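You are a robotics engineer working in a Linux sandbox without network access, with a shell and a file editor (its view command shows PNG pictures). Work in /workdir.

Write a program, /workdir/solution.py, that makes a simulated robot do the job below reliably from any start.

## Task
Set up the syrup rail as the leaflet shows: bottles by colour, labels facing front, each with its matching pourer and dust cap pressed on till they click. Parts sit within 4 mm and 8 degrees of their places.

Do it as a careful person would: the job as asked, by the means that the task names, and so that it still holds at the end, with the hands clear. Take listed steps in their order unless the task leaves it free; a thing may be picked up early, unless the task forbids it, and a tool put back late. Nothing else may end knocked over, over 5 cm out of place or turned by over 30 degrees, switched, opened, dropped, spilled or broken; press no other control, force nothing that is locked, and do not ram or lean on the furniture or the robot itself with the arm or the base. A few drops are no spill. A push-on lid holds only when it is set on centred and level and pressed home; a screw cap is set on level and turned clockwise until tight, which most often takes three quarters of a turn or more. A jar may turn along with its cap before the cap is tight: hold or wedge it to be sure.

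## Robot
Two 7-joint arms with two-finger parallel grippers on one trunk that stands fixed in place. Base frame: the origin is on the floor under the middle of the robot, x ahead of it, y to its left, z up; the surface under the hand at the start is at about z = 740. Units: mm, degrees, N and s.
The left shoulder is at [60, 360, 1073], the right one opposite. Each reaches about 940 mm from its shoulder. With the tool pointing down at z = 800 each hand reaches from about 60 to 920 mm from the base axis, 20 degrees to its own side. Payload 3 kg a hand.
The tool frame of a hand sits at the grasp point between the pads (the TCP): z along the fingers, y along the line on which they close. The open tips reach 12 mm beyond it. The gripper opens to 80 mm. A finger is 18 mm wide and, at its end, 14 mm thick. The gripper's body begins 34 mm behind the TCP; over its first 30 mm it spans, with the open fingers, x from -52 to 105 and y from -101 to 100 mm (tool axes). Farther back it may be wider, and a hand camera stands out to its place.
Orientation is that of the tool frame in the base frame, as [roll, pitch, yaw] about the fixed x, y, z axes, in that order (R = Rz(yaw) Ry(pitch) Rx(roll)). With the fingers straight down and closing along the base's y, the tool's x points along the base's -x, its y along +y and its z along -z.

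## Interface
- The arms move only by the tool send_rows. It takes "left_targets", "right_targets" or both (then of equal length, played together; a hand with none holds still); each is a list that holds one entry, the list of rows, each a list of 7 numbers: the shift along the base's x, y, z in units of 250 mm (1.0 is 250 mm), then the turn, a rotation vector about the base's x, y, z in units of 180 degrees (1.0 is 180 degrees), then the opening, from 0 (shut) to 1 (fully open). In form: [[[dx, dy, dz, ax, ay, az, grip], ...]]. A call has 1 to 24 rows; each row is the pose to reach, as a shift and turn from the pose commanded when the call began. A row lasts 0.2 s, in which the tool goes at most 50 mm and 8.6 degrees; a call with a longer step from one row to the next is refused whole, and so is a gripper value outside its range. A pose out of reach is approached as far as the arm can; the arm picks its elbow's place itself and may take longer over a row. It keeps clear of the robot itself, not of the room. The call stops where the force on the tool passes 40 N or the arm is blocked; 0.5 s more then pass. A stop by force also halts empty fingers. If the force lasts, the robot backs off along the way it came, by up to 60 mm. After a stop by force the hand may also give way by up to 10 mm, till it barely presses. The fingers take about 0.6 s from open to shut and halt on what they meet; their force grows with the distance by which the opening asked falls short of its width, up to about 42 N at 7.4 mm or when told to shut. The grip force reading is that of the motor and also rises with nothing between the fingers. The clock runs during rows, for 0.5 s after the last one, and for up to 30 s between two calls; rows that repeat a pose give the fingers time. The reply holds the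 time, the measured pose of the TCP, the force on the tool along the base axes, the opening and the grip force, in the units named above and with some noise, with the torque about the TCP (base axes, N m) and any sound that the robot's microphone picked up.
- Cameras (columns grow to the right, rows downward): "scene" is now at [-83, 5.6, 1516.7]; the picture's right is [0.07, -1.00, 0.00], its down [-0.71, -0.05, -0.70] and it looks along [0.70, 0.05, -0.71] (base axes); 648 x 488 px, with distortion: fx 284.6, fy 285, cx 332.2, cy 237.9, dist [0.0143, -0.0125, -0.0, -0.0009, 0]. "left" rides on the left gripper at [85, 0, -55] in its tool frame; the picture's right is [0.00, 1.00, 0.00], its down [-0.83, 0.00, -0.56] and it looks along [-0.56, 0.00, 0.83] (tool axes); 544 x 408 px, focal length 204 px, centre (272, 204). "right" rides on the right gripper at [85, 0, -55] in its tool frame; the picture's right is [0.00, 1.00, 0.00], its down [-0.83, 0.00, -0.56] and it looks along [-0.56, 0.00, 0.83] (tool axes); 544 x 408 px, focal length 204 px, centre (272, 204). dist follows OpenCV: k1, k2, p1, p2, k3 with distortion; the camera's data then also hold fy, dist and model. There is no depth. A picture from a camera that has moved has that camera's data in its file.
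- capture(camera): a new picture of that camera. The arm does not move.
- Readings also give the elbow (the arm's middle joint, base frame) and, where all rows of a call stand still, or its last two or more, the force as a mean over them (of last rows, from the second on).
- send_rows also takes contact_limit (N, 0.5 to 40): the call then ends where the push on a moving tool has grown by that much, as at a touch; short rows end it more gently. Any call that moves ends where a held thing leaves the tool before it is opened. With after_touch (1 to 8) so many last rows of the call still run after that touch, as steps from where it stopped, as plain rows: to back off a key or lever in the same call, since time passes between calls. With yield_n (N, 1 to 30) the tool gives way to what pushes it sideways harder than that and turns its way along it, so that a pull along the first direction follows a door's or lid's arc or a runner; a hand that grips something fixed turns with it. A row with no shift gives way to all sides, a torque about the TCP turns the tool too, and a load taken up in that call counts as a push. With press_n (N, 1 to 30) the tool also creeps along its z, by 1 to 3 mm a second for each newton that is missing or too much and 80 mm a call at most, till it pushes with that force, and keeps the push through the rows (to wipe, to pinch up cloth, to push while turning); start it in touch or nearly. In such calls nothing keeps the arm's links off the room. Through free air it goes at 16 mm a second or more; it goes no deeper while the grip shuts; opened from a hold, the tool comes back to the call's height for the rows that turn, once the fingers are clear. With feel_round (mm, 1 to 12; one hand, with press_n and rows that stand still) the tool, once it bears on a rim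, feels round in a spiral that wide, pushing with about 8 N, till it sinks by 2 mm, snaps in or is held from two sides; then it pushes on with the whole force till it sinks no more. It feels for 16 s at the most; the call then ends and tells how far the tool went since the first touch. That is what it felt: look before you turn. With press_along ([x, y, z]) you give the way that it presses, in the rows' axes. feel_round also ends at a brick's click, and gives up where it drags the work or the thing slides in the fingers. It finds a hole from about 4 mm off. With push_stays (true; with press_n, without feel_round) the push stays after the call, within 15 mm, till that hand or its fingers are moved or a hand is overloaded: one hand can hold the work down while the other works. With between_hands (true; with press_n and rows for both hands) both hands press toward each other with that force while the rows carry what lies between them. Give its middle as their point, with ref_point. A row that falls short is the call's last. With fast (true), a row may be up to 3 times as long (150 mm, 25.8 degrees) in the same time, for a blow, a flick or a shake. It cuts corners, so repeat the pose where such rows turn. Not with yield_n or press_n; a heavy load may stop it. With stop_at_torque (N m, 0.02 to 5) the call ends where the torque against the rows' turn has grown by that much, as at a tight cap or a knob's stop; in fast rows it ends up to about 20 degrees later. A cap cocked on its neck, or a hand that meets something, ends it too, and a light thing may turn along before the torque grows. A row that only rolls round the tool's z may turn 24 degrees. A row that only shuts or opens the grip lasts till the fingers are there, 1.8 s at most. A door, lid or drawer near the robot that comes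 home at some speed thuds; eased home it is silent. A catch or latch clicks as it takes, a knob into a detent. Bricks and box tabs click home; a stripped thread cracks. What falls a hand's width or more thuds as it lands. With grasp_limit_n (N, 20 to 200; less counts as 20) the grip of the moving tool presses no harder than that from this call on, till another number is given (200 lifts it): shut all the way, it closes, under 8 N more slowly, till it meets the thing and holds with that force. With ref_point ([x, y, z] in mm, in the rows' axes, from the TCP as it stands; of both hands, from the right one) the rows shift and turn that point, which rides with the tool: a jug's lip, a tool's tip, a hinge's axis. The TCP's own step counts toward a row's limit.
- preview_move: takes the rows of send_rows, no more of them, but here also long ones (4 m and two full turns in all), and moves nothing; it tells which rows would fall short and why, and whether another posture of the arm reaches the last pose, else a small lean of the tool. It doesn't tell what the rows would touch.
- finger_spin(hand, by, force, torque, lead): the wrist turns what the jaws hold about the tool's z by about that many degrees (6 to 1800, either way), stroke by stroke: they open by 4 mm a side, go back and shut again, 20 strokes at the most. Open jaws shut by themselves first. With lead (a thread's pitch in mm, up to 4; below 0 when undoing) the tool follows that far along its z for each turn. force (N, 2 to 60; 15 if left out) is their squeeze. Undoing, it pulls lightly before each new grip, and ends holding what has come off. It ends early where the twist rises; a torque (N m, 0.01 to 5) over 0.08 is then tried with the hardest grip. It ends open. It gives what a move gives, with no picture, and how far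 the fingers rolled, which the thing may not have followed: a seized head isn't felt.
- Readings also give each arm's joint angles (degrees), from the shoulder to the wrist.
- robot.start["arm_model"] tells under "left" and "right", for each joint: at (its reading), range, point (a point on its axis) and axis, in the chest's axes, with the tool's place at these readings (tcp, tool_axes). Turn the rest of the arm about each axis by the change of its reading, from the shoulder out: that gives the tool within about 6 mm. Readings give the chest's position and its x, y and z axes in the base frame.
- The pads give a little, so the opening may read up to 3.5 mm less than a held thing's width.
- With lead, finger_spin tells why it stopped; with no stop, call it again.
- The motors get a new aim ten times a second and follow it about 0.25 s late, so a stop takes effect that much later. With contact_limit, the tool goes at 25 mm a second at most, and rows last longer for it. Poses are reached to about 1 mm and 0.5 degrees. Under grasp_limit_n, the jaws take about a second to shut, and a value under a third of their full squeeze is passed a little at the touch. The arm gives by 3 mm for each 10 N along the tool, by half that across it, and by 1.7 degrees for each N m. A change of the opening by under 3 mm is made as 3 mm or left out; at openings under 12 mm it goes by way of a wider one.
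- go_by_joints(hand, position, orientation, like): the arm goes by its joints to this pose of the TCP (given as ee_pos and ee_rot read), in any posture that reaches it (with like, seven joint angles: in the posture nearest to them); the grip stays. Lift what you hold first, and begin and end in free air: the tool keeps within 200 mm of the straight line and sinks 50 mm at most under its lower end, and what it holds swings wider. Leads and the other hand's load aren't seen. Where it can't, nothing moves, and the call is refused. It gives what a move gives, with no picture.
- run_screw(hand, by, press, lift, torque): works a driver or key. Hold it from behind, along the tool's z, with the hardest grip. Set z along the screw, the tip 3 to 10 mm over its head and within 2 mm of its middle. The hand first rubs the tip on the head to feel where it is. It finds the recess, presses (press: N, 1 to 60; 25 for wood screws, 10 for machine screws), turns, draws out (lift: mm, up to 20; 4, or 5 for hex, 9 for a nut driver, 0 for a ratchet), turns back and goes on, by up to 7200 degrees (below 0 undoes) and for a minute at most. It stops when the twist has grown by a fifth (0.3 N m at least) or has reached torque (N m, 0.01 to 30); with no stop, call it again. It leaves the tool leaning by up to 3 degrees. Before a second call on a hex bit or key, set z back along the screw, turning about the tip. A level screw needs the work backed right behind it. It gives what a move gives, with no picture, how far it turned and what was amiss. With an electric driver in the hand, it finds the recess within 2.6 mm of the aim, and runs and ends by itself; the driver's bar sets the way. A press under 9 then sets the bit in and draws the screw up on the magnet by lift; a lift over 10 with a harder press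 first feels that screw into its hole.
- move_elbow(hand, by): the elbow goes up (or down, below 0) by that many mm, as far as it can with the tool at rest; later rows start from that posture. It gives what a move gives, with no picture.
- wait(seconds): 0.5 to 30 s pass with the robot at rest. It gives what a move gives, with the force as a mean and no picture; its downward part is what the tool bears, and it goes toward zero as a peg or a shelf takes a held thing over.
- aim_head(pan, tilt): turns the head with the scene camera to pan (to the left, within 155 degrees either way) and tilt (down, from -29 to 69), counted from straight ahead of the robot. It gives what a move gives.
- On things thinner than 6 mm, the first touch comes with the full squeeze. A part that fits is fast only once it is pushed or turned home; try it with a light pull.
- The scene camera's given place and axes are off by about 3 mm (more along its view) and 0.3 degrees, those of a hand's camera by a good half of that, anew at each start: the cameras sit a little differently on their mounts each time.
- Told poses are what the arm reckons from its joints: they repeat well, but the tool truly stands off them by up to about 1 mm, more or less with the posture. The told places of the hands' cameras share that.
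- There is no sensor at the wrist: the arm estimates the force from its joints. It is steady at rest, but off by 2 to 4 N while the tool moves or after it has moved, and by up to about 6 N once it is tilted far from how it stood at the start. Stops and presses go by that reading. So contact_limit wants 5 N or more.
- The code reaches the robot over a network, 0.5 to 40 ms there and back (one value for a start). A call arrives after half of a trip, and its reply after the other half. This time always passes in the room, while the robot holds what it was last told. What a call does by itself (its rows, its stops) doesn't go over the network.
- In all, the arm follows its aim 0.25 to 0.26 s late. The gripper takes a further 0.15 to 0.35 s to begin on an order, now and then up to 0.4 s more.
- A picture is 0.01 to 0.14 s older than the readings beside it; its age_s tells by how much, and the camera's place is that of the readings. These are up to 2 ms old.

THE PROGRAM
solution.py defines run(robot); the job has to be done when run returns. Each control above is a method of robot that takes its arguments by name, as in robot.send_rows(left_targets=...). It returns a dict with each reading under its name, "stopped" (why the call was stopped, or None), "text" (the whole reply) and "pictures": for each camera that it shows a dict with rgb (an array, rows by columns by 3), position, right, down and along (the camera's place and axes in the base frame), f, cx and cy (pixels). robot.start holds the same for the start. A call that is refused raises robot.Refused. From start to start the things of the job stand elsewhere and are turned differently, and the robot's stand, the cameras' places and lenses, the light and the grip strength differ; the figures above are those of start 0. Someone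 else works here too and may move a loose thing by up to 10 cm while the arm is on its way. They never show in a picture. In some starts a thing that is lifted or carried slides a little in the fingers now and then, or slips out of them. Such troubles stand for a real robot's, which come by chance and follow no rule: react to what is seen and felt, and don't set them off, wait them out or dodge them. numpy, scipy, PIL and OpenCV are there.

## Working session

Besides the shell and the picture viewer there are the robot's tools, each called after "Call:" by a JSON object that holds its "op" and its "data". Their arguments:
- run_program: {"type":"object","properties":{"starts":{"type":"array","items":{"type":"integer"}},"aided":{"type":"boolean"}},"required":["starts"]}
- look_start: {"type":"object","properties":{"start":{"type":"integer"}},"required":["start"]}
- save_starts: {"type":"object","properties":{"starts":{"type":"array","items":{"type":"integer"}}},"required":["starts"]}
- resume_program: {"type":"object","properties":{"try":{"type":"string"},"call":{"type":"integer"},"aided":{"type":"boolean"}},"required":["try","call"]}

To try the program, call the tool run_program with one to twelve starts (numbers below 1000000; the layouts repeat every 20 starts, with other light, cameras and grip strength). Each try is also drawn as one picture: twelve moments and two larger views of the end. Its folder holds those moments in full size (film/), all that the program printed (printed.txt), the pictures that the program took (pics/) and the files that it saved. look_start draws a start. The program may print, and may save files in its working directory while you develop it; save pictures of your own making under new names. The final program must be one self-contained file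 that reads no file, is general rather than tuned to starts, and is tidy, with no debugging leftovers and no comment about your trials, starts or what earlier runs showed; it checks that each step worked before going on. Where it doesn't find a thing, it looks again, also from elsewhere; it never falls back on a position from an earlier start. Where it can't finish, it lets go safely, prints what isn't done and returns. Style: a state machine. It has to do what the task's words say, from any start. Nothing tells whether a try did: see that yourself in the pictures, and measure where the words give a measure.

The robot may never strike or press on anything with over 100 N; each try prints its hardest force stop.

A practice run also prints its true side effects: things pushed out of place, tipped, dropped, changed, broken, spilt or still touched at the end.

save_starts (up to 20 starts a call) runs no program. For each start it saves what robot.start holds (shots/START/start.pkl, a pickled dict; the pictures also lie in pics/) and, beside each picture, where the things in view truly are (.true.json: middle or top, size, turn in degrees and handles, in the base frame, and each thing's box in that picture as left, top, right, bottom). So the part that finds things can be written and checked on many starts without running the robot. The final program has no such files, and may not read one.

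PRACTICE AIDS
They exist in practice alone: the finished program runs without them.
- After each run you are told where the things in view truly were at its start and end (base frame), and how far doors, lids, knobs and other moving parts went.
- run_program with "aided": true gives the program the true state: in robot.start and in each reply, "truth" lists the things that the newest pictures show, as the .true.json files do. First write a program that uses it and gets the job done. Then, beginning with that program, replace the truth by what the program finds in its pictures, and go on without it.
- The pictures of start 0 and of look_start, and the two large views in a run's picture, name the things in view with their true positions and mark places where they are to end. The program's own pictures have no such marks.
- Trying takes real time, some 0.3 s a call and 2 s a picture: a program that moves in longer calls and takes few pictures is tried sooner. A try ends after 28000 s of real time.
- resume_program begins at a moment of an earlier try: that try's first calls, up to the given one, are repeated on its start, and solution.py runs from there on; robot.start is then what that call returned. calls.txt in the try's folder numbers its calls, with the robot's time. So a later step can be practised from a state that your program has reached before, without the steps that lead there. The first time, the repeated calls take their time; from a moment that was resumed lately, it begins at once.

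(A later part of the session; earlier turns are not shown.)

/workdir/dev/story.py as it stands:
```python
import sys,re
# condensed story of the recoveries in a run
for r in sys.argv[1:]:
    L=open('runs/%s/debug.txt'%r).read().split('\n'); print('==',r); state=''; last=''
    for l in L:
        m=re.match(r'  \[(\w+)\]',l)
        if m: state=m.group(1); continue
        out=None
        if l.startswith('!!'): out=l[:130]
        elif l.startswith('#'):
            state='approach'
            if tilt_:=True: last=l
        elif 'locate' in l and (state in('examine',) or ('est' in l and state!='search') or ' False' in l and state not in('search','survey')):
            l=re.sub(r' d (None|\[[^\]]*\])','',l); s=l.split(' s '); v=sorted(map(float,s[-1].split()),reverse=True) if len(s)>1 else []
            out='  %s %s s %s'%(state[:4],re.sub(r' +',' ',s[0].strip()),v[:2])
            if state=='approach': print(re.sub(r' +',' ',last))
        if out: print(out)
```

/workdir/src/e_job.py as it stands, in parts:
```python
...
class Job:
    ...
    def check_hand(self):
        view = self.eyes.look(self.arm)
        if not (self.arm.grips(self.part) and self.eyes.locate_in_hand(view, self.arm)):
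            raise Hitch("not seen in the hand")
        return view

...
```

```bash
cd /workdir; for r in 130 129 127; do python3 dev/story.py 021_start$r | grep -v "reco locate\|recover, .*not where\|surv loc\|tilt 1 est 0 s\|appr locate True\|^  gras" | sed 's/ locate_in_hand/ hand/; s/ locate//' | cut -c1-128 | head -34; done
```

```text
== 021_start130
!! carry, purple bottle: no way to its place
!! carry, purple bottle: no way to its place
!! carry, blue pourer: INJECTED drop in the open
  exam True blue pourer [469.1 67.8 755.3] 149.3 ERR [0.6 0.9 0.5] tilt 93 est 93 s [0.45, 0.45]
#255 t=390 blue pourer right pick [444.2 82.7 754.5 -30.7 3. ] az 166 cost 55 
  carr hand True yellow pourer [708.5 101. 958.9] 151.4 ERR [0.3 1.1 0.6] tilt 1 est 1 s [0.51, 0.51]
!! carry, red pourer: INJECTED drop in the open
  exam True red pourer [571.7 -33.2 755.3] -49.9 ERR [0.8 0.8 0.5] tilt 93 est 93 s [0.43, 0.43]
#393 t=630 red pourer right pick [590.3 -55.3 754.5 145.1 3.1] az -179 cost 86 
!! carry, green cap: INJECTED drop in the open
!! survey, table: no way for the right arm to its rest
!! survey, table: no way for the right arm to its rest
!! survey, table: no way for the right arm to its rest
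!! survey, table: no way for the right arm to its rest
!! survey, table: no way for the right arm to its rest
!! survey, table: no way for the right arm to its rest
!! survey, table: no way for the right arm to its rest
!! survey, table: no way for the right arm to its rest
!! survey, table: no way for the right arm to its rest
!! survey, table: no way for the right arm to its rest
!! survey, table: no way for the right arm to its rest
!! survey, table: no way for the right arm to its rest
!! survey, table: no way for the right arm to its rest
!! survey, table: no way for the right arm to its rest
!! survey, table: no way for the right arm to its rest
!! survey, table: no way for the right arm to its rest
!! survey, table: no way for the right arm to its rest
!! survey, table: no way for the right arm to its rest
!! survey, table: no way for the right arm to its rest
!! survey, table: no way for the right arm to its rest
!! survey, table: no way for the right arm to its rest
!! survey, table: no way for the right arm to its rest
!! survey, table: no way for the right arm to its rest
== 021_start129
!! carry, red bottle: INJECTED drop in the open
  exam True red bottle [648.7 459.5 766. ] -179.8 ERR [ 0.7 -0.8 0. ] yaw 0.2 tilt 90 est 90 s [0.38, 0.38]
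#187 t=324 red bottle left pick [550.7 459.2 766. 0.2 -0. ] az 90 cost 73 RELAY [700. 425. 740.]
!! carry, purple pourer: INJECTED drop in the open
  exam True purple pourer [423.2 25.9 755.3] -29.2 ERR [-0.1 -0.8 0.5] tilt 93 est 93 s [0.39, 0.38]
#281 t=473 purple pourer right pick [448.5 11.8 754.5 -29.2 -3. ] az 81 cost 86 
!! carry, blue pourer: INJECTED drop in the open
  exam True blue pourer [ 434.2 -171.2 755.3] 29.8 ERR [-0.1 -0.4 0.5] tilt 93 est 93 s [0.38, 0.38]
#355 t=602 blue pourer left pick [ 459.4 -156.8 754.5 -150.2 3. ] az -98 cost 72 
!! insert, blue pourer: it does not go in
  carr hand True blue pourer [ 434.8 -170.8 800.7] 32.9 ERR [-0. -0.2 0.8] tilt 93 est 93 s [0.23, 0.23]
  veri True blue pourer [ 435.7 -171.3 755.3] 34.8 ERR [0.6 0.6 0.5] tilt 93 est 93 s [0.37]
#452 t=703 blue pourer left pick [ 459.5 -154.8 754.5 -145.2 3. ] az -98 cost 73 
!! insert, blue pourer: it does not go in
  carr hand True blue pourer [ 436.1 -171.4 800.3] 34.2 ERR [1.1 0.4 1.5] tilt 93 est 93 s [0.23, 0.23]
  veri True blue pourer [ 435.8 -172.2 755.3] 34.6 ERR [0.8 0.7 0.5] tilt 93 est 93 s [0.38]
#547 t=801 blue pourer left pick [ 459.7 -155.8 754.5 -145.4 3. ] az -98 cost 73 
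  veri True blue pourer [676.4 155.9 914. ] 81.8 ERR [-163.6 201.9 175.8] tilt 93 est 0 s [0.19]
#621 t=883 blue pourer left pick [676.4 155.9 943. -23.2 0. ] az -23 cost 0 
  appr False blue pourer [676.4 155.9 914. ] 81.8 ERR [-163.6 201.9 175.8] tilt 93 est 0 s [0.08]
!! approach, blue pourer: not where it was
!! carry, yellow pourer: INJECTED drop in the open
  exam True yellow pourer [ 341.2 -160.7 755.3] 125.3 ERR [-0.9 -0.9 0.5] tilt 93 est 93 s [0.34, 0.34]
#690 t=1028 yellow pourer left pick [ 324.5 -137.1 754.5 -54.7 3. ] az 66 cost 41 
!! Not done: blue pourer, blue cap
!! cpu 247 s, 178 pictures
== 021_start127
!! carry, blue bottle: INJECTED drop in the open
  exam True blue bottle [573.8 64.2 766. ] 121.4 ERR [ 0.1 -1.1 0. ] yaw 0.4 tilt 90 est 90 s [0.42, 0.42]
#99 t=226 blue bottle left pick [522.8 147.9 766. -58.6 -0. ] az 105 cost 83 RELAY [675. 500. 740.]
!! grasp, blue bottle: the left arm was stopped: stopped in row 6 (left hand): the held thing left the tool; the commanded pose 
  exam True blue bottle [572.8 68.3 766. ] 125.3 ERR [-0.7 -1.2 0. ] yaw -0.7 tilt 90 est 90 s [0.38, 0.29]
#135 t=333 blue bottle left pick [516.2 148.3 766. -54.7 -0. ] az 105 cost 83 RELAY [675. 500. 740.]
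!! grasp, blue bottle: the left arm was stopped: stopped in row 5 (left hand): the held thing left the tool; the commanded pose 
  exam True blue bottle [579.4 71.8 766. ] 127.7 ERR [ 1. -0.7 0. ] yaw -0.3 tilt 90 est 90 s [0.42, 0.42]
#168 t=431 blue bottle left pick [519.5 149.4 766. -52.3 -0. ] az 105 cost 75 RELAY [675. 500. 740.]
!! grasp, red bottle: the left arm was stopped: stopped in row 4 (left hand): the held thing left the tool; the commanded pose i
  exam True red bottle [695.9 292.4 740. ] 0.0 ERR [-0.1 0.4 0. ] yaw 151.0 s [0.43, 0.28]
!! carry, red bottle: INJECTED drop in the open
  exam True red bottle [592.2 486.1 766. ] 2.4 ERR [-24.9 -1.4 0. ] yaw 178.4 tilt 90 est 90 s [0.33, 0.28]
#358 t=767 red bottle left pick [ 690.1 490.2 766. -177.6 -0. ] az 90 cost 85 RELAY [650. 500. 740.]
  exam True red bottle [616.5 486.4 766. ] 3.5 ERR [-0.7 0.6 0. ] yaw 179.5 tilt 90 est 90 s [0.48, 0.48]
#369 t=812 red bottle left pick [ 714.3 492.5 766. -176.5 -0. ] az 90 cost 85 RELAY [650. 500. 740.]
!! carry, yellow pourer: INJECTED drop in the open
  exam True yellow pourer [462.4 39.2 755.3] -145.8 ERR [-0.6 -0.6 0.5] tilt 92 est 93 s [0.39, 0.39]
#472 t=994 yellow pourer right pick [438.5 22.9 756.2 34.2 18. ] az 164 cost 53 
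!! carry, green pourer: INJECTED drop in the open
  exam True green pourer [535.6 -82.1 755.3] 20.9 ERR [ 0.3 -0.5 0.5] tilt 93 est 93 s [0.4, 0.4]
!! carry, yellow cap: INJECTED drop in the open
  exam True yellow cap [584.7 230.1 747.8] -149.6 ERR [0.4 0.5 0. ] tilt 90 est 89 s [0.5, 0.5]
#649 t=1318 yellow cap right pick [569.6 221.2 755.8 30.4 14. ] az 164 cost 54 
!! carry, blue cap: INJECTED drop in the open
  exam True blue cap [434.3 73.9 747.8] -2.5 ERR [0.3 0.3 0. ] tilt 89 est 89 s [0.6, 0.6]
#715 t=1435 blue cap left pick [ 451.8 73.1 754.2 -182.5 -1. ] az -166 cost 43 
  carr hand True red cap [680.2 171.9 992. ] -150.9 ERR [ 0.1 -0.1 0. ] tilt 2 est 0 s [0.48, 0.48]
!! Not done: green pourer, green cap
!! cpu 488 s, 160 pictures
```

```bash
cd /workdir; c() { sed 's/  */ /g; s/the commanded pose.*//' | cut -c1-${1:-150}; }; grep -n -m1 -B12 "no way to its place" runs/021_start130/debug.txt | c; echo; grep -n -m1 -B14 "to its rest" runs/021_start130/debug.txt | c 330; echo; grep -A24 -m1 "^#355" runs/021_start129/debug.txt | tail -15 | c;
```

```text
103- #55 send l [623.7 448.5 952. ] q [ -9 12 0 121 0 47 -43] F [-2.1 -0.1 1.2] gap 54.0
104- #56 picture left
105- locate True purple bottle [623.8 448.7 740. ] -169.5 d [-0.2 0.4 0. ] ERR [ 0.8 -0.3 0. ] yaw 0.5 s 0.35
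106- absent [] s 
107- [grasp]
108- #57 send l [623.7 448.5 952.1] q [ -9 12 0 121 0 47 -43] F [-2.2 -0.1 1.2] gap 54.0
109- #58 send l [623.8 449.2 896.9] q [ -9 18 0 123 0 40 -43] F [ 0. -0.2 -0.9] gap 54.0
110- #59 send l [623.7 449.1 897. ] q [ -9 18 0 123 0 40 -43] F [-1.1 -0.7 -1. ] gap 26.6
111- #60 send l [623.6 449. 953. ] q [ -9 12 0 121 0 47 -43] F [-1.5 1.1 -6.3] gap 26.6
112- #61 picture left
113- locate_in_hand True purple bottle [623.8 448.8 796. ] -169.5 d [0. 0. 0.] ERR [ 0.8 -1.2 0. ] yaw 0.5 s 0.38 0.39 0.39 0.39 0.23 0.19 0.20 0.20
114- [carry]
115:!! carry, purple bottle: no way to its place

781- #505 send r [400.4 187.8 866.9] q [ 44 39 19 92 -22 65 -201] F [-0.1 -0.4 -0.4] gap 30.0
782- #506 send r [401. 188.2 858.1] q [ 44 40 19 92 -23 64 -200] F [ 0.8 0.6 -2.1] gap 30.0
783- #507 send r [401.1 188.2 858.1] q [ 44 40 19 92 -22 64 -200] F [ 0.9 0.5 -2.2] gap 0.0
784-!! carry, green cap: INJECTED drop in the open
785- [recover]
786- #508 send r [401.1 188.2 858.1] q [ 44 40 19 92 -22 64 -200] F [ 0.9 0.4 -2.1] gap 34.1
787- #509 send r [401.2 188.1 897.8] q [ 43 37 20 92 -22 68 -201] F [-0.7 0.6 -1. ] gap 34.1
788- #510 send r [401.2 188.6 903.2] q [ 43 36 21 92 -22 68 -201] F [ 0.1 0.6 -1.4] gap 34.1
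789- #511 picture right
790- locate False green cap [401.6 177.6 740. ] -75.2 d [0. 0. 0.] ERR [ 31.6 -87.4 5. ] tilt 89 est 0 s 0.00
791-!! recover, green cap: not where it was
792- [recover]
793- [choose]
794- [survey]
795:!! survey, table: no way for the right arm to its rest

 #362 picture left
 locate_in_hand True blue pourer [ 434.5 -170.8 800.5] 32.9 d [0. 0. 0.] ERR [ 0.7 -0.2 0.7] tilt 93 est 93 s 0.18 0.22 0.22 0.22 0.13 0.13 0.17 0.14
 [carry]
 #364 send l [682. 173.6 988.3] q [ 54 53 -27 79 -56 100 -54] F [-3.3 0.3 0.6] gap 8.6
 #365 move l [682.4 173.9 988.2] q [ 48 51 -18 78 -62 104 -52] F [-3.5 -0.4 1.9] gap 8.6 left hand out of reach, approached as far as the arm can: row
 #366 picture left
 locate_in_hand True blue pourer [682.5 174.4 959. ] 81.5 d [0. 0. 0.] ERR [-0.5 -0.6 0.7] s 0.27 0.28 0.28 0.29 0.20 0.20 0.21 0.20
 absent [] s 
 locate True blue bottle [677.7 169.8 746. ] -98.9 d [-4.6 -4.8 0. ] ERR [-5.3 -5.2 0. ] yaw -0.9 s 0.42
 #368 send l [678. 169.9 987.7] q [ 48 51 -17 78 -62 105 -51] F [-2.1 0.5 1.1] gap 8.6
 #369 picture left
 locate_in_hand True blue pourer [678.1 170.4 958.5] 81.5 d [0. 0. 0.] ERR [ 0.1 -0.6 0.2] s 0.25 0.26 0.26 0.27 0.26 0.20 0.20 0.14
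 absent [] s 
 locate True blue bottle [675.9 166. 746. ] -98.9 d [-1.8 -3.8 0. ] ERR [-7.1 -9. 0. ] yaw -0.9 s 0.48
 [insert]
```

```bash
cd /workdir; ls -la . dev src; wc -l src/*.py; cat dev/build.sh; cat /tmp/ed.py
```

```text
.:
total 120
drwxr-xr-x  9 agent agent  4096 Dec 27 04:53 .
drwxr-xr-x 22 root  root   4096 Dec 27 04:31 ..
drwxr-xr-x  3 agent agent  4096 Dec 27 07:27 dev
drwxr-xr-x  2 agent agent  4096 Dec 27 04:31 pics
drwxr-xr-x 77 agent agent  4096 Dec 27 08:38 runs
drwxr-xr-x 22 agent agent  4096 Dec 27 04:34 shots
-rw-r--r--  1 agent agent 84196 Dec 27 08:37 solution.py
drwxr-xr-x  2 agent agent  4096 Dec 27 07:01 src
drwxr-xr-x  3 agent agent  4096 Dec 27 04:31 start0
drwxr-xr-x  2 agent agent  4096 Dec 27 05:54 v

dev:
total 244
drwxr-xr-x 3 agent agent  4096 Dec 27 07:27 .
drwxr-xr-x 9 agent agent  4096 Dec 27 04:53 ..
-rw-r--r-- 1 agent agent  3088 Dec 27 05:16 aided_eyes.py
-rw-r--r-- 1 agent agent  2604 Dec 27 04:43 base.py
-rwxr-xr-x 1 agent agent   235 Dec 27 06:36 build.sh
-rw-r--r-- 1 agent agent  1171 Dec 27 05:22 data.py
-rw-r--r-- 1 agent agent  1215 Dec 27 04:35 e1.py
-rw-r--r-- 1 agent agent  3893 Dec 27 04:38 e2.py
-rw-r--r-- 1 agent agent   981 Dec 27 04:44 e3.py
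-rw-r--r-- 1 agent agent  3286 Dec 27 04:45 e4.py
-rw-r--r-- 1 agent agent  1499 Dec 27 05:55 ev_hand.py
-rw-r--r-- 1 agent agent   942 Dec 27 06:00 ev_label.py
-rw-r--r-- 1 agent agent  1904 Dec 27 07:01 ev_lying.py
-rw-r--r-- 1 agent agent  2284 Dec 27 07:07 ev_lying2.py
-rw-r--r-- 1 agent agent  1381 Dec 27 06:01 ev_neg.py
-rw-r--r-- 1 agent agent  1635 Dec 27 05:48 ev_parts.py
-rw-r--r-- 1 agent agent  1485 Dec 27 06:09 ev_rail.py
-rw-r--r-- 1 agent agent   862 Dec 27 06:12 ev_survey.py
-rw-r--r-- 1 agent agent   613 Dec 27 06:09 ev_tags.py
-rw-r--r-- 1 agent agent  6201 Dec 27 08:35 hooks.py
-rw-r--r-- 1 agent agent   494 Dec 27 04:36 mont.py
-rw-r--r-- 1 agent agent   687 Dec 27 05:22 moved.py
-rw-r--r-- 1 agent agent  3967 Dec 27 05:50 off.py
-rw-r--r-- 1 agent agent  2643 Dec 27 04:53 simplan.py
-rw-r--r-- 1 agent agent 49468 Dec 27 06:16 solution_aided.py
-rw-r--r-- 1 agent agent 71860 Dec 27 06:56 solution_baseline.py
drwxr-xr-x 2 agent agent  4096 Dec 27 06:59 src_baseline
-rw-r--r-- 1 agent agent  1189 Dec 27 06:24 stats.py
-rw-r--r-- 1 agent agent   872 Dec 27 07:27 story.py
-rw-r--r-- 1 agent agent  1044 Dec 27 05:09 t1.py
-rw-r--r-- 1 agent agent  1331 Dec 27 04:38 tools.py

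src:
total 92
drwxr-xr-x 2 agent agent  4096 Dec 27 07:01 .
drwxr-xr-x 9 agent agent  4096 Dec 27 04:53 ..
-rw-r--r-- 1 agent agent 10785 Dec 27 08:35 a_world.py
-rw-r--r-- 1 agent agent 12162 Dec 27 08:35 b_arm.py
-rw-r--r-- 1 agent agent 14491 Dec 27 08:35 c_plan.py
-rw-r--r-- 1 agent agent 21718 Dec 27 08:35 d_eyes.py
-rw-r--r-- 1 agent agent 18756 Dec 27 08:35 e_job.py
  297 src/a_world.py
  251 src/b_arm.py
  248 src/c_plan.py
  398 src/d_eyes.py
  385 src/e_job.py
 1579 total
#!/bin/bash
cd /workdir
cat src/a_world.py src/b_arm.py src/c_plan.py src/d_eyes.py src/e_job.py > solution.py
if [ $1 = dev ]; then cat dev/hooks.py >> solution.py; echo "$2" >> solution.py; fi
python3 -B -c "import solution" && date
import re
def sub(f,a,b,n=1):
    s=open(f).read(); assert s.count(a)==n,(f,a,s.count(a)); open(f,'w').write(s.replace(a,b))
A,B,C,D,E=['src/'+x for x in('a_world.py','b_arm.py','c_plan.py','d_eyes.py','e_job.py')]
```

```bash
cd /workdir; cat src/a_world.py
```

```text
"""Sets up the syrup rail: bottles, then pourers, then dust caps, as the leaflet shows.

Lengths are in mm and angles in degrees, in the base frame. A tool pose is
[x, y, z, azimuth, tilt]: the fingers always close along a level line, the hand camera
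looks toward the azimuth, and the fingers lean that way by the tilt.
"""
import copy
import enum
import itertools
import math
from dataclasses import dataclass, replace
from functools import partial

import cv2
import numpy as np
from scipy.ndimage import gaussian_filter1d
from scipy.optimize import linear_sum_assignment, minimize
from scipy.sparse.csgraph import dijkstra
from scipy.spatial.transform import Rotation

# --------------------------------------------------------------------------------------
# The things on the table
# --------------------------------------------------------------------------------------

TABLE_Z = 740.0
UP = np.array([0.0, 0.0, 1.0])
COLOURS = ("red", "green", "yellow", "blue", "purple")
KINDS = ("bottle", "pourer", "cap")  # in the order of the leaflet's steps

RAIL_SIZE = (360.0, 76.0, 44.0)
RAIL_FLOOR = 6.0
POCKET_RADIUS = 28.0
POCKETS = (-140.0, -70.0, 0.0, 70.0, 140.0)
TRAY_SIZE = (260.0, 110.0, 24.0)
LEAFLET_SIZE, LEAFLET_SLOPE = (301.0, 420.0), 60.0


@dataclass(frozen=True)
class Shape:
    """A turned part. Heights count from the face that it rests on."""
    outline: tuple      # (height, radius) from bottom to top
    grip_height: float  # where the TCP goes on its axis
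    width: float        # what the fingers close on
    opening: float      # finger gap on the way to it
    entry: float        # how far above its seat it first meets what it goes into
    side_pitch: float   # of its axis against the plumb line when it lies
    tilts: tuple = (0, -15, -25, -35, -45, 15, 25, 35)  # of the fingers against its axis


SHAPES = {
    "bottle": Shape(((0, 26), (114, 26), (142, 14), (168, 14)), 157, 27, 54, 38, 90),
    "pourer": Shape(((-18.5, 8), (0, 8), (0, 14.5), (11, 14.5), (14, 4), (50, 4)), 29, 8, 28, 18.5, 93),
    "cap": Shape(((0, 8), (22, 8), (26, 3)), 17.5, 16, 34, 17, 89),
}
# A part that lies is taken crosswise; a bottle then by its body, as it would swivel about its neck.
FALLEN_SHAPES = {kind: replace(shape, tilts=(45, 55, 65, 75, 90, -65, -75, -90)) for kind, shape in SHAPES.items()}
FALLEN_SHAPES["bottle"] = replace(SHAPES["bottle"], grip_height=98, width=52, opening=76, tilts=(75, 90, -65, -75, -90))
SEAT_HEIGHT = {"pourer": 168.0, "cap": 33.0}  # above the base of the part below


def unit(vector):
    return vector / np.linalg.norm(vector, axis=-1, keepdims=True)


def wrap(angle):
    return (angle + 180.0) % 360.0 - 180.0


def skew_of(angle):
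    """The angle between two lines that have no front and back."""
    return wrap(2.0 * angle) / 2.0


def heading(angle):
    """The level unit vector(s) that point toward an azimuth."""
    a = np.radians(angle)
    return np.stack([np.cos(a), np.sin(a), np.zeros_like(a)], -1)


def bearing(vector):
    return np.degrees(np.arctan2(vector[..., 1], vector[..., 0]))


def spin(angle):
    return np.stack([heading(angle), heading(angle + 90.0), UP], -1)


def pitch(angle):
    return Rotation.from_euler("y", angle, degrees=True).as_matrix()


def tool_axes(azimuth, tilt):
    """Rotation matrices whose columns are the tool's x, y and z."""
    azimuth, tilt = np.broadcast_arrays(np.asarray(azimuth, float), np.radians(tilt))
    z = heading(azimuth) * np.sin(tilt)[..., None] - UP * np.cos(tilt)[..., None]
    y = heading(azimuth + 90.0)
    return np.stack([np.cross(y, z), y, z], -1)


def lean_of(axis, azimuth):
    """The tilt at which the fingers point down along an axis."""
    return np.degrees(np.arctan2(-heading(azimuth) @ axis, axis[2]))


def spread(start, end, step):
    return np.linspace(start, end, int(math.ceil(np.linalg.norm(np.subtract(end, start)) / step)) + 1)


def ring(height, radius, count):
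    return heading(np.arange(count) * 360.0 / count) * radius + UP * height


def skin_of(outline):
    """Points that cover a turned surface and its top."""
    line = np.array(outline + ((outline[-1][0], 0),), float)
    levels = np.vstack([spread(a, b, 8.0) for a, b in zip(line, line[1:])])
    return np.vstack([ring(h, r, max(6, int(r))) for h, r in np.unique(levels, axis=0)])


SKINS = {kind: skin_of(shape.outline) for kind, shape in SHAPES.items()}


@dataclass(eq=False)
class Thing:
    """Something rigid, with the origin and the axes of its own frame."""
    base: np.ndarray = None
    frame: np.ndarray = None

    @property
    def axis(self):
        return self.frame[:, 2]

    @property
    def facing(self):
        return float(wrap(bearing(self.frame[:, 1]) - 90.0))

    def points(self, local):
        return np.asarray(local, float) @ self.frame.T + self.base

    def local(self, points):
        return (points - self.base) @ self.frame

    def moved(self, base, frame):
        return replace(self, base=np.array(base, float), frame=frame)


@dataclass(eq=False)
class Part(Thing):
    """A bottle, pourer or cap. The frame's z is its axis. It faces where its label, or if it lies its top, points."""
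    kind: str = None
    colour: str = None
    label_known: bool = False
    disturbed: bool = False  # it may no longer stand as it did
    fallen: bool = False     # it lay on its side when last seen at rest
    done: bool = False
    tries: int = 0

    def __str__(self):
        return f"{self.colour} {self.kind}"

    @property
    def shape(self):
        return (FALLEN_SHAPES if self.fallen else SHAPES)[self.kind]

    @property
    def radius(self):
        return max(radius for _, radius in self.shape.outline)

    @property
    def middle(self):
        return self.at((self.shape.outline[0][0] + self.shape.outline[-1][0]) / 2)

    @property
    def grip_point(self):
        return self.at(self.shape.grip_height)

    @property
    def lies(self):
        return float(self.axis[2]) < 0.9

    def postures(self):
        """The ways it may rest on the origin: on its base, and if disturbed on a stem below that, or on its side."""
        upright, stem = self.moved(np.zeros(3), np.eye(3)), -self.shape.outline[0][0]
        yield upright
        if self.disturbed:
            if stem:
                yield self.moved(stem * UP, np.eye(3))
            for azimuth in np.arange(0.0, 360.0, 30.0):
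                frame = spin(azimuth) @ pitch(self.shape.side_pitch)
                yield self.moved(self.radius * UP - frame @ upright.middle, frame)

    def squared(self, azimuth):
        """The part as it is once the jaws have closed on it."""
        turn = spin(skew_of(azimuth - self.facing) * self.lies)
        return self.moved(self.grip_point + turn @ (self.base - self.grip_point), turn @ self.frame)

    def overlaps(self, things):
        return any(np.linalg.norm(self.base - other.base) < self.radius + other.radius - 3.0
                   for other in things if isinstance(other, Part))

    def at(self, height):
        return self.base + height * self.axis

    def skin(self):
        return self.points(SKINS[self.kind])

    def screen(self, eye):
        """A frame, and boxes in it, that hide as much as the part does from the eye."""
        outline = self.shape.outline
        boxes = [(-r, r, -r, r, low, high) for (low, a), (high, b) in zip(outline, outline[1:])
                 for r in [(a + b) / 2 + 1]]
        return Thing(self.base, self.frame @ spin(bearing(self.local(eye)))), np.array(boxes)


@dataclass(eq=False)
class Block(Thing):
    """The rail or the tray: a box on the table. The rail's tags are on its -y side."""
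    size: tuple = None

    @property
    def face(self):
        return np.array([(-1, -1, 2), (1, -1, 2), (1, 1, 2), (-1, 1, 2)]) * self.size / 2

    def covers(self, points):
        return (abs(self.local(points)[..., :2]) < self.face[2, :2]).all(-1)

    def skin(self):
        x, y, z = self.size
        grid = np.array(list(itertools.product(
            spread(-x / 2, x / 2, 10), spread(-y / 2, y / 2, 10), spread(0, z, 12))))
        outside = (abs(grid[:, 0]) == x / 2) | (abs(grid[:, 1]) == y / 2) | (grid[:, 2] == z)
        return self.points(grid[outside])

    def screen(self, eye):
        x, y, z = self.size
        return self, np.array([-x / 2, x / 2, -y / 2, y / 2, 0.0, z - 1.5])


class Leaflet(Thing):
    """A sheet that leans back toward its +x; its base lies under the middle of the lower edge."""

    lean = pitch(-LEAFLET_SLOPE)
    face = np.array([(0, 0.5, 0), (0, -0.5, 0), (1, -0.5, 0), (1, 0.5, 0)]) * [*LEAFLET_SIZE, 0] @ lean.T + 5 * UP

    def skin(self):
        a, b, _, c = self.face
        return self.points((spread(a, b, 14)[:, None] + spread(0 * a, c - a, 14)).reshape(-1, 3))

    def screen(self, eye):
        height, width = LEAFLET_SIZE
        return Thing(self.base, self.frame @ self.lean), np.array([0, height + 10, -width / 2, width / 2, -5, 0])


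class World:
    """What is known about the table."""

    def __init__(self):
        self.parts = {(kind, colour): Part(kind=kind, colour=colour) for kind in KINDS for colour in COLOURS}
        self.rail, self.tray, self.leaflet = Block(size=RAIL_SIZE), Block(size=TRAY_SIZE), Leaflet()
        self.pockets = {}     # colour: place along the rail
        self.tray_holes = []  # in the tray's axes

    def things(self, *but):
        """The things whose places are known."""
        return [thing for thing in (self.rail, self.tray, self.leaflet, *self.parts.values())
                if thing.base is not None and thing not in but]

    @property
    def front(self):
        return self.rail.facing - 90.0

    def below(self, part):
        """What a part is set into or onto."""
        if part.kind == "bottle":
            return self.rail
        return self.parts[KINDS[KINDS.index(part.kind) - 1], part.colour]

    def seat(self, part):
        """The part as it is to end up."""
        if part.kind == "bottle":
            base = self.rail.points((self.pockets[part.colour], 0, RAIL_FLOOR))
        else:
            base = self.below(part).at(SEAT_HEIGHT[part.kind])
        return part.moved(base, spin(self.front))

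    def surface(self, places):
        return TABLE_Z + TRAY_SIZE[2] * self.tray.covers(places) + RAIL_FLOOR * self.rail.covers(places)

    def settled(self, part, places):
        """The places, each at the height at which the part would stand there."""
        heights = self.surface(places)
        if part.kind != "bottle" and self.below(part).done:
            seat = self.seat(part).base
            heights = np.where(np.linalg.norm((places - seat)[..., :2], axis=-1) < 12.0, seat[2], heights)
        return np.concatenate([places[..., :2], np.asarray(heights)[..., None]], -1)
```

```bash
cd /workdir; cat src/b_arm.py
```

```text
# --------------------------------------------------------------------------------------
# The arms
# --------------------------------------------------------------------------------------

FULL_GAP = 80.0
CAMERA_PLACE, CAMERA_ALONG = np.array([85.0, 0.0, -55.0]), np.array([-0.56, 0.0, 0.83])
# Boxes in the tool's axes, mirrored in y: x from, x to, y from, y to, z from, z to.
HAND_BOXES = np.array([
    (-20, 20, -102, 102, -42, -34), (-26, 26, -103, 103, -60, -42), (-32, 32, -105, 105, -125, -60),
    (-55, -31, -17, 17, -83, -42), (31, 76, -8, 8, -100, -66), (75, 112, -17, 17, -84, -45),
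    (-46, 46, -46, 46, -260, -100), (-45, 45, -93, 93, -162, -110)], float)
# The same for a finger, with y counted from the face of its pad.
FINGER_BOXES = np.array([
    (-9, 9, 0, 14, -9, 12), (-10, 10, 8, 26, -20, -9), (-11, 11, 7, 26, -34, -20)], float)
WRIST_RADIUS, WRIST_HALF_LENGTH, FOREARM_RADIUS = 62.0, 60.0, 88.0


class Hitch(Exception):
    """A step did not go as it should."""


def gripper_boxes(gap):
    return np.vstack([FINGER_BOXES + np.array([0, 0, 1, 1, 0, 0]) * gap / 2, HAND_BOXES])


def box_corners(boxes):
    return np.array([list(itertools.product(b[:2], b[2:4], b[4:])) for b in boxes])


def segment_distance(points, a, b):
    share = np.clip((points - a) @ (b - a) / ((b - a) @ (b - a)), 0, 1)
    return np.linalg.norm(points - a - share[:, None] * (b - a), axis=1)


def line_of_poses(start, end, step, turn_step):
    """Evenly spaced poses after start, up to end."""
    change = np.subtract(end, start)
    count = max(1, math.ceil(max(np.linalg.norm(change[:3]) / step, np.hypot(*change[3:]) / turn_step)))
    return np.linspace(start, end, count + 1)[1:]


def path_of_poses(corners, step, turn_step):
    return np.vstack([line_of_poses(a, b, step, turn_step) for a, b in zip(corners, corners[1:])])


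def raised(pose, by):
    return pose + np.array([0, 0, by, 0, 0])


class Kinematics:
    """Joint angles for tool poses, from the arm's own model, with the elbow kept high."""

    PREFERENCE = np.array([0.0, 0.0, 30.0, 0.0, 3.0, 0.0, 0.0])
    STRAIGHT_ELBOW = 40.0

    def __init__(self, model, chest_place, chest_axes, tool):
        self.at = np.array(model["at"])
        self.range = np.array(model["range"])
        self.range[3, 0] = self.STRAIGHT_ELBOW
        self.points = np.array(model["point"]) @ chest_axes + chest_place
        self.axes = unit(np.array(model["axis"]) @ chest_axes)
        self.tcp = np.array(model["tcp"]) @ chest_axes + chest_place
        self.tool = tool
        self.shoulder = self.points[1]
        self.sense = -np.sign(self.axes[0, 2])  # the two arms are mirror images

    def forward(self, angles):
        """TCPs, tool axes, and each joint's point and axis, for many postures."""
        turn = np.tile(np.eye(3), (len(angles), 1, 1))
        shift = np.zeros((len(angles), 3))
        points, axes = [], []
        for joint, change in enumerate((angles - self.at).T):
            axis, point = turn @ self.axes[joint], turn @ self.points[joint] + shift
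            step = Rotation.from_rotvec(axis * change[:, None], degrees=True).as_matrix()
            turn, shift = step @ turn, np.einsum("nij,nj->ni", step, shift - point) + point
            points.append(point)
            axes.append(axis)
        return turn @ self.tcp + shift, turn @ self.tool, np.stack(points, 1), np.stack(axes, 1)

    def twist(self, poses):
        """Roughly the last joint's angle."""
        return self.sense * (poses[..., 3] - bearing(poses[..., :3] - self.shoulder))

    def within_twist(self, poses):
        """The same poses, with each azimuth counted the way round that the wrist can turn."""
        poses, middle = np.array(poses, float), self.range[6].mean()
        twist = self.twist(poses)
        poses[..., 3] += self.sense * (wrap(twist - middle) + middle - twist)
        return poses

    def solve(self, poses):
        """For each pose: the room left to the joints' ends (below 0: out of reach), joint points and axes."""
        goal_axes = tool_axes(poses[:, 3], poses[:, 4])
        rest = np.tile([0.0, 25.0, 0.0, 105.0, 0.0, 45.0, 0.0], (len(poses), 1))
        rest[:, 0] = -self.sense * bearing(poses[:, :3] - self.shoulder)
        rest[:, 6] = self.twist(poses)
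        angles = rest.copy()
        for _ in range(30):
            tcp, tool, points, axes = self.forward(angles)
            turn = Rotation.from_matrix(goal_axes @ tool.transpose(0, 2, 1)).as_rotvec()
            error = np.hstack([poses[:, :3] - tcp, 200.0 * turn])
            slope = np.concatenate([np.cross(axes, tcp[:, None] - points), 200.0 * axes], 2)
            pull = np.einsum("njk,nk->nj", slope, error) + self.PREFERENCE * np.radians(rest - angles)
            damping = np.diag(self.PREFERENCE + 60.0)
            step = np.linalg.solve(slope @ slope.transpose(0, 2, 1) + damping, pull[..., None])[..., 0]
            angles += np.degrees(step / np.maximum(1.0, abs(step).max(1, keepdims=True) / 0.35))
            angles[:, 3] = np.maximum(angles[:, 3], self.STRAIGHT_ELBOW - 5.0)
        room = np.minimum(angles - self.range[:, 0], self.range[:, 1] - angles)
        room -= [8.0, 8.0, 8.0, 0.0, 8.0, 8.0, 8.0]
        return np.where(np.linalg.norm(error, axis=1) < 2.0, room.min(1), -1.0), points, axes


class Arm:
    """One arm: its readings, the pose that it was last told, and what it holds."""

    ROWS_PER_CALL = 24

    def __init__(self, robot, side):
        self.robot, self.side = robot, side
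        self.held = self.held_base = self.held_frame = None
        self.clicked = False
        self.read(robot.start)
        self.kinematics = Kinematics(robot.start["arm_model"][side], np.array(robot.start["chest position"]),
                                     np.array(robot.start["chest axes"]), self.axes)
        self.grip, self.usual_angles = 1.0, self.angles.tolist()
        self.aim_place, self.aim_axes = self.place, self.axes
        self.camera_shift = np.zeros(3)
        outward = self.kinematics.sense
        self.park_pose = np.array([400.0, outward * 560.0, 1160.0, 0.0, 0.0])

    def read(self, reply):
        self.place = np.array(reply[f"{self.side}_ee_pos"])
        self.axes = Rotation.from_euler("xyz", reply[f"{self.side}_ee_rot"], degrees=True).as_matrix()
        self.force = np.array(reply[f"{self.side}_ft_force"])
        self.angles = np.array(reply[f"{self.side}_joint angles"])
        self.gap = reply[f"{self.side}_finger_gap"]
        heard = " ".join(line for line in reply["text"].splitlines() if line.startswith("heard"))
        self.clicked |= "snap" in heard or "click" in heard
        if self.held:
            self.held.base = self.place + self.axes @ self.held_base
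            self.held.frame = self.axes @ self.held_frame

    @property
    def pose(self):
        azimuth = bearing(self.axes[:, 1]) - 90.0
        tilt = math.degrees(math.atan2(self.axes[:, 2] @ heading(azimuth), -self.axes[2, 2]))
        pose = np.array([*self.place, azimuth, tilt])
        off = self.angles[6] - self.kinematics.twist(pose)
        pose[3] += self.kinematics.sense * (off - wrap(off))
        return pose

    @property
    def parked(self):
        return np.linalg.norm(self.place - self.park_pose[:3]) < 20.0

    def grips(self, part):
        return abs(self.gap - part.shape.width + 1.0) < 3.5

    def hold(self, part):
        """Notes how a part lies in the hand; from now on it rides with the tool."""
        self.held = part
        self.held_base = self.axes.T @ (part.base - self.place)
        self.held_frame = self.axes.T @ part.frame

    def pose_to_bring(self, goal, azimuth):
        """The tool pose at which the held part has the base and the axis of the goal."""
        tilt = math.degrees(math.atan2(-self.held_frame[0, 2], -self.held_frame[2, 2])) + lean_of(goal.axis, azimuth)
        return np.array([*(goal.base - tool_axes(azimuth, tilt) @ self.held_base), azimuth, tilt])

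    def rows(self, poses):
        turns = Rotation.from_matrix(tool_axes(poses[:, 3], poses[:, 4]) @ self.aim_axes.T).as_rotvec() / math.pi
        for before, turn in zip(turns, turns[1:]):
            if np.linalg.norm(turn - before) > 1.0:  # past half a turn: keep counting the same way round
                turn -= 2.0 * unit(turn)
        shifts = (poses[:, :3] - self.aim_place) / 250.0
        return np.hstack([shifts, turns, np.full((len(poses), 1), self.grip)]).tolist()

    def send(self, rows, **options):
        reply = self.robot.send_rows(**{f"{self.side}_targets": [rows]}, **options)
        self.read(reply)
        return reply

    def follow(self, corners, step=35.0, turn_step=7.0, **options):
        """Moves in straight lines through poses. Returns why it was stopped, or None."""
        poses = path_of_poses([self.pose, *corners], step, turn_step)
        poses = np.vstack([poses, poses[-1]])
        for first in range(0, len(poses), self.ROWS_PER_CALL):
            part = poses[first:first + self.ROWS_PER_CALL]
            stopped = self.send(self.rows(part), **options)["stopped"]
            self.aim_place, self.aim_axes = part[-1, :3], tool_axes(*part[-1, 3:])
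            off = np.linalg.norm(self.place - self.aim_place)
            off_turn = math.degrees(Rotation.from_matrix(self.axes @ self.aim_axes.T).magnitude())
            if stopped or off > 2.0 or off_turn > 1.0:
                self.aim_place, self.aim_axes = self.place, self.axes
            else:
                self.aim_place = self.aim_place + 0.25 * (self.place - self.aim_place)
            if stopped or off > 10.0 or off_turn > 4.0:
                return stopped or "out of reach"
        return None

    def move(self, *corners, **options):
        """Moves through free air and makes sure of arriving."""
        for _ in range(3):
            stopped = self.follow(corners, **options)
            if stopped:
                raise Hitch(f"the {self.side} arm was stopped: {stopped}")
            off = self.pose - corners[-1]
            if np.linalg.norm(off[:3]) < 2.0 and np.hypot(wrap(off[3]), off[4]) < 1.0:
                return
            corners = corners[-1:]
        raise Hitch(f"the {self.side} arm fell short")

    def raise_elbow(self):
        """The elbow creeps sideways over many moves, which uses up the joints' range."""
        if abs(self.angles[2]) > 20.0:
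            self.read(self.robot.move_elbow(hand=self.side, by=150.0))
            self.aim_place, self.aim_axes = self.place, self.axes

    def untwist(self):
        """At its rest, brings the arm back to its usual posture if the shoulder has turned over."""
        if abs(self.angles[2]) > 60.0:
            turn = Rotation.from_matrix(tool_axes(*self.park_pose[3:])).as_euler("xyz", degrees=True)
            self.read(self.robot.go_by_joints(hand=self.side, position=self.park_pose[:3].tolist(),
                                              orientation=turn.tolist(), like=self.usual_angles))
            self.aim_place, self.aim_axes = self.place, self.axes

    def lower(self, pose, step=2.0, limit=5.5):
        """Goes gently to a pose. Returns whether it touched something on the way."""
        return self.follow([pose], step=step, contact_limit=limit) is not None

    def set_gap(self, gap):
        self.grip = min(1.0, gap / FULL_GAP)
        self.send([[0.0] * 6 + [self.grip]] * 3)

    def press(self, force):
        """Pushes straight down."""
        self.send([[0.0] * 6 + [self.grip]] * 8, press_n=force, press_along=[0.0, 0.0, -1.0])

    def back_off(self, height):
        """Goes straight up. After a push the arm's aim lies below the tool, hence the long first row."""
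        start = self.pose
        self.send([[0.0, 0.0, rise / 250.0, 0.0, 0.0, 0.0, self.grip] for rise in (28.0, 40.0, 40.0)])
        self.aim_place, self.aim_axes = self.place, self.axes
        self.follow([raised(start, height)])

    def can_follow(self, corners):
        poses = path_of_poses([self.pose, *corners], 150.0, 40.0)
        reply = self.robot.preview_move(**{f"{self.side}_targets": [self.rows(poses[:self.ROWS_PER_CALL])]})
        return "fall short" not in reply["text"]
```

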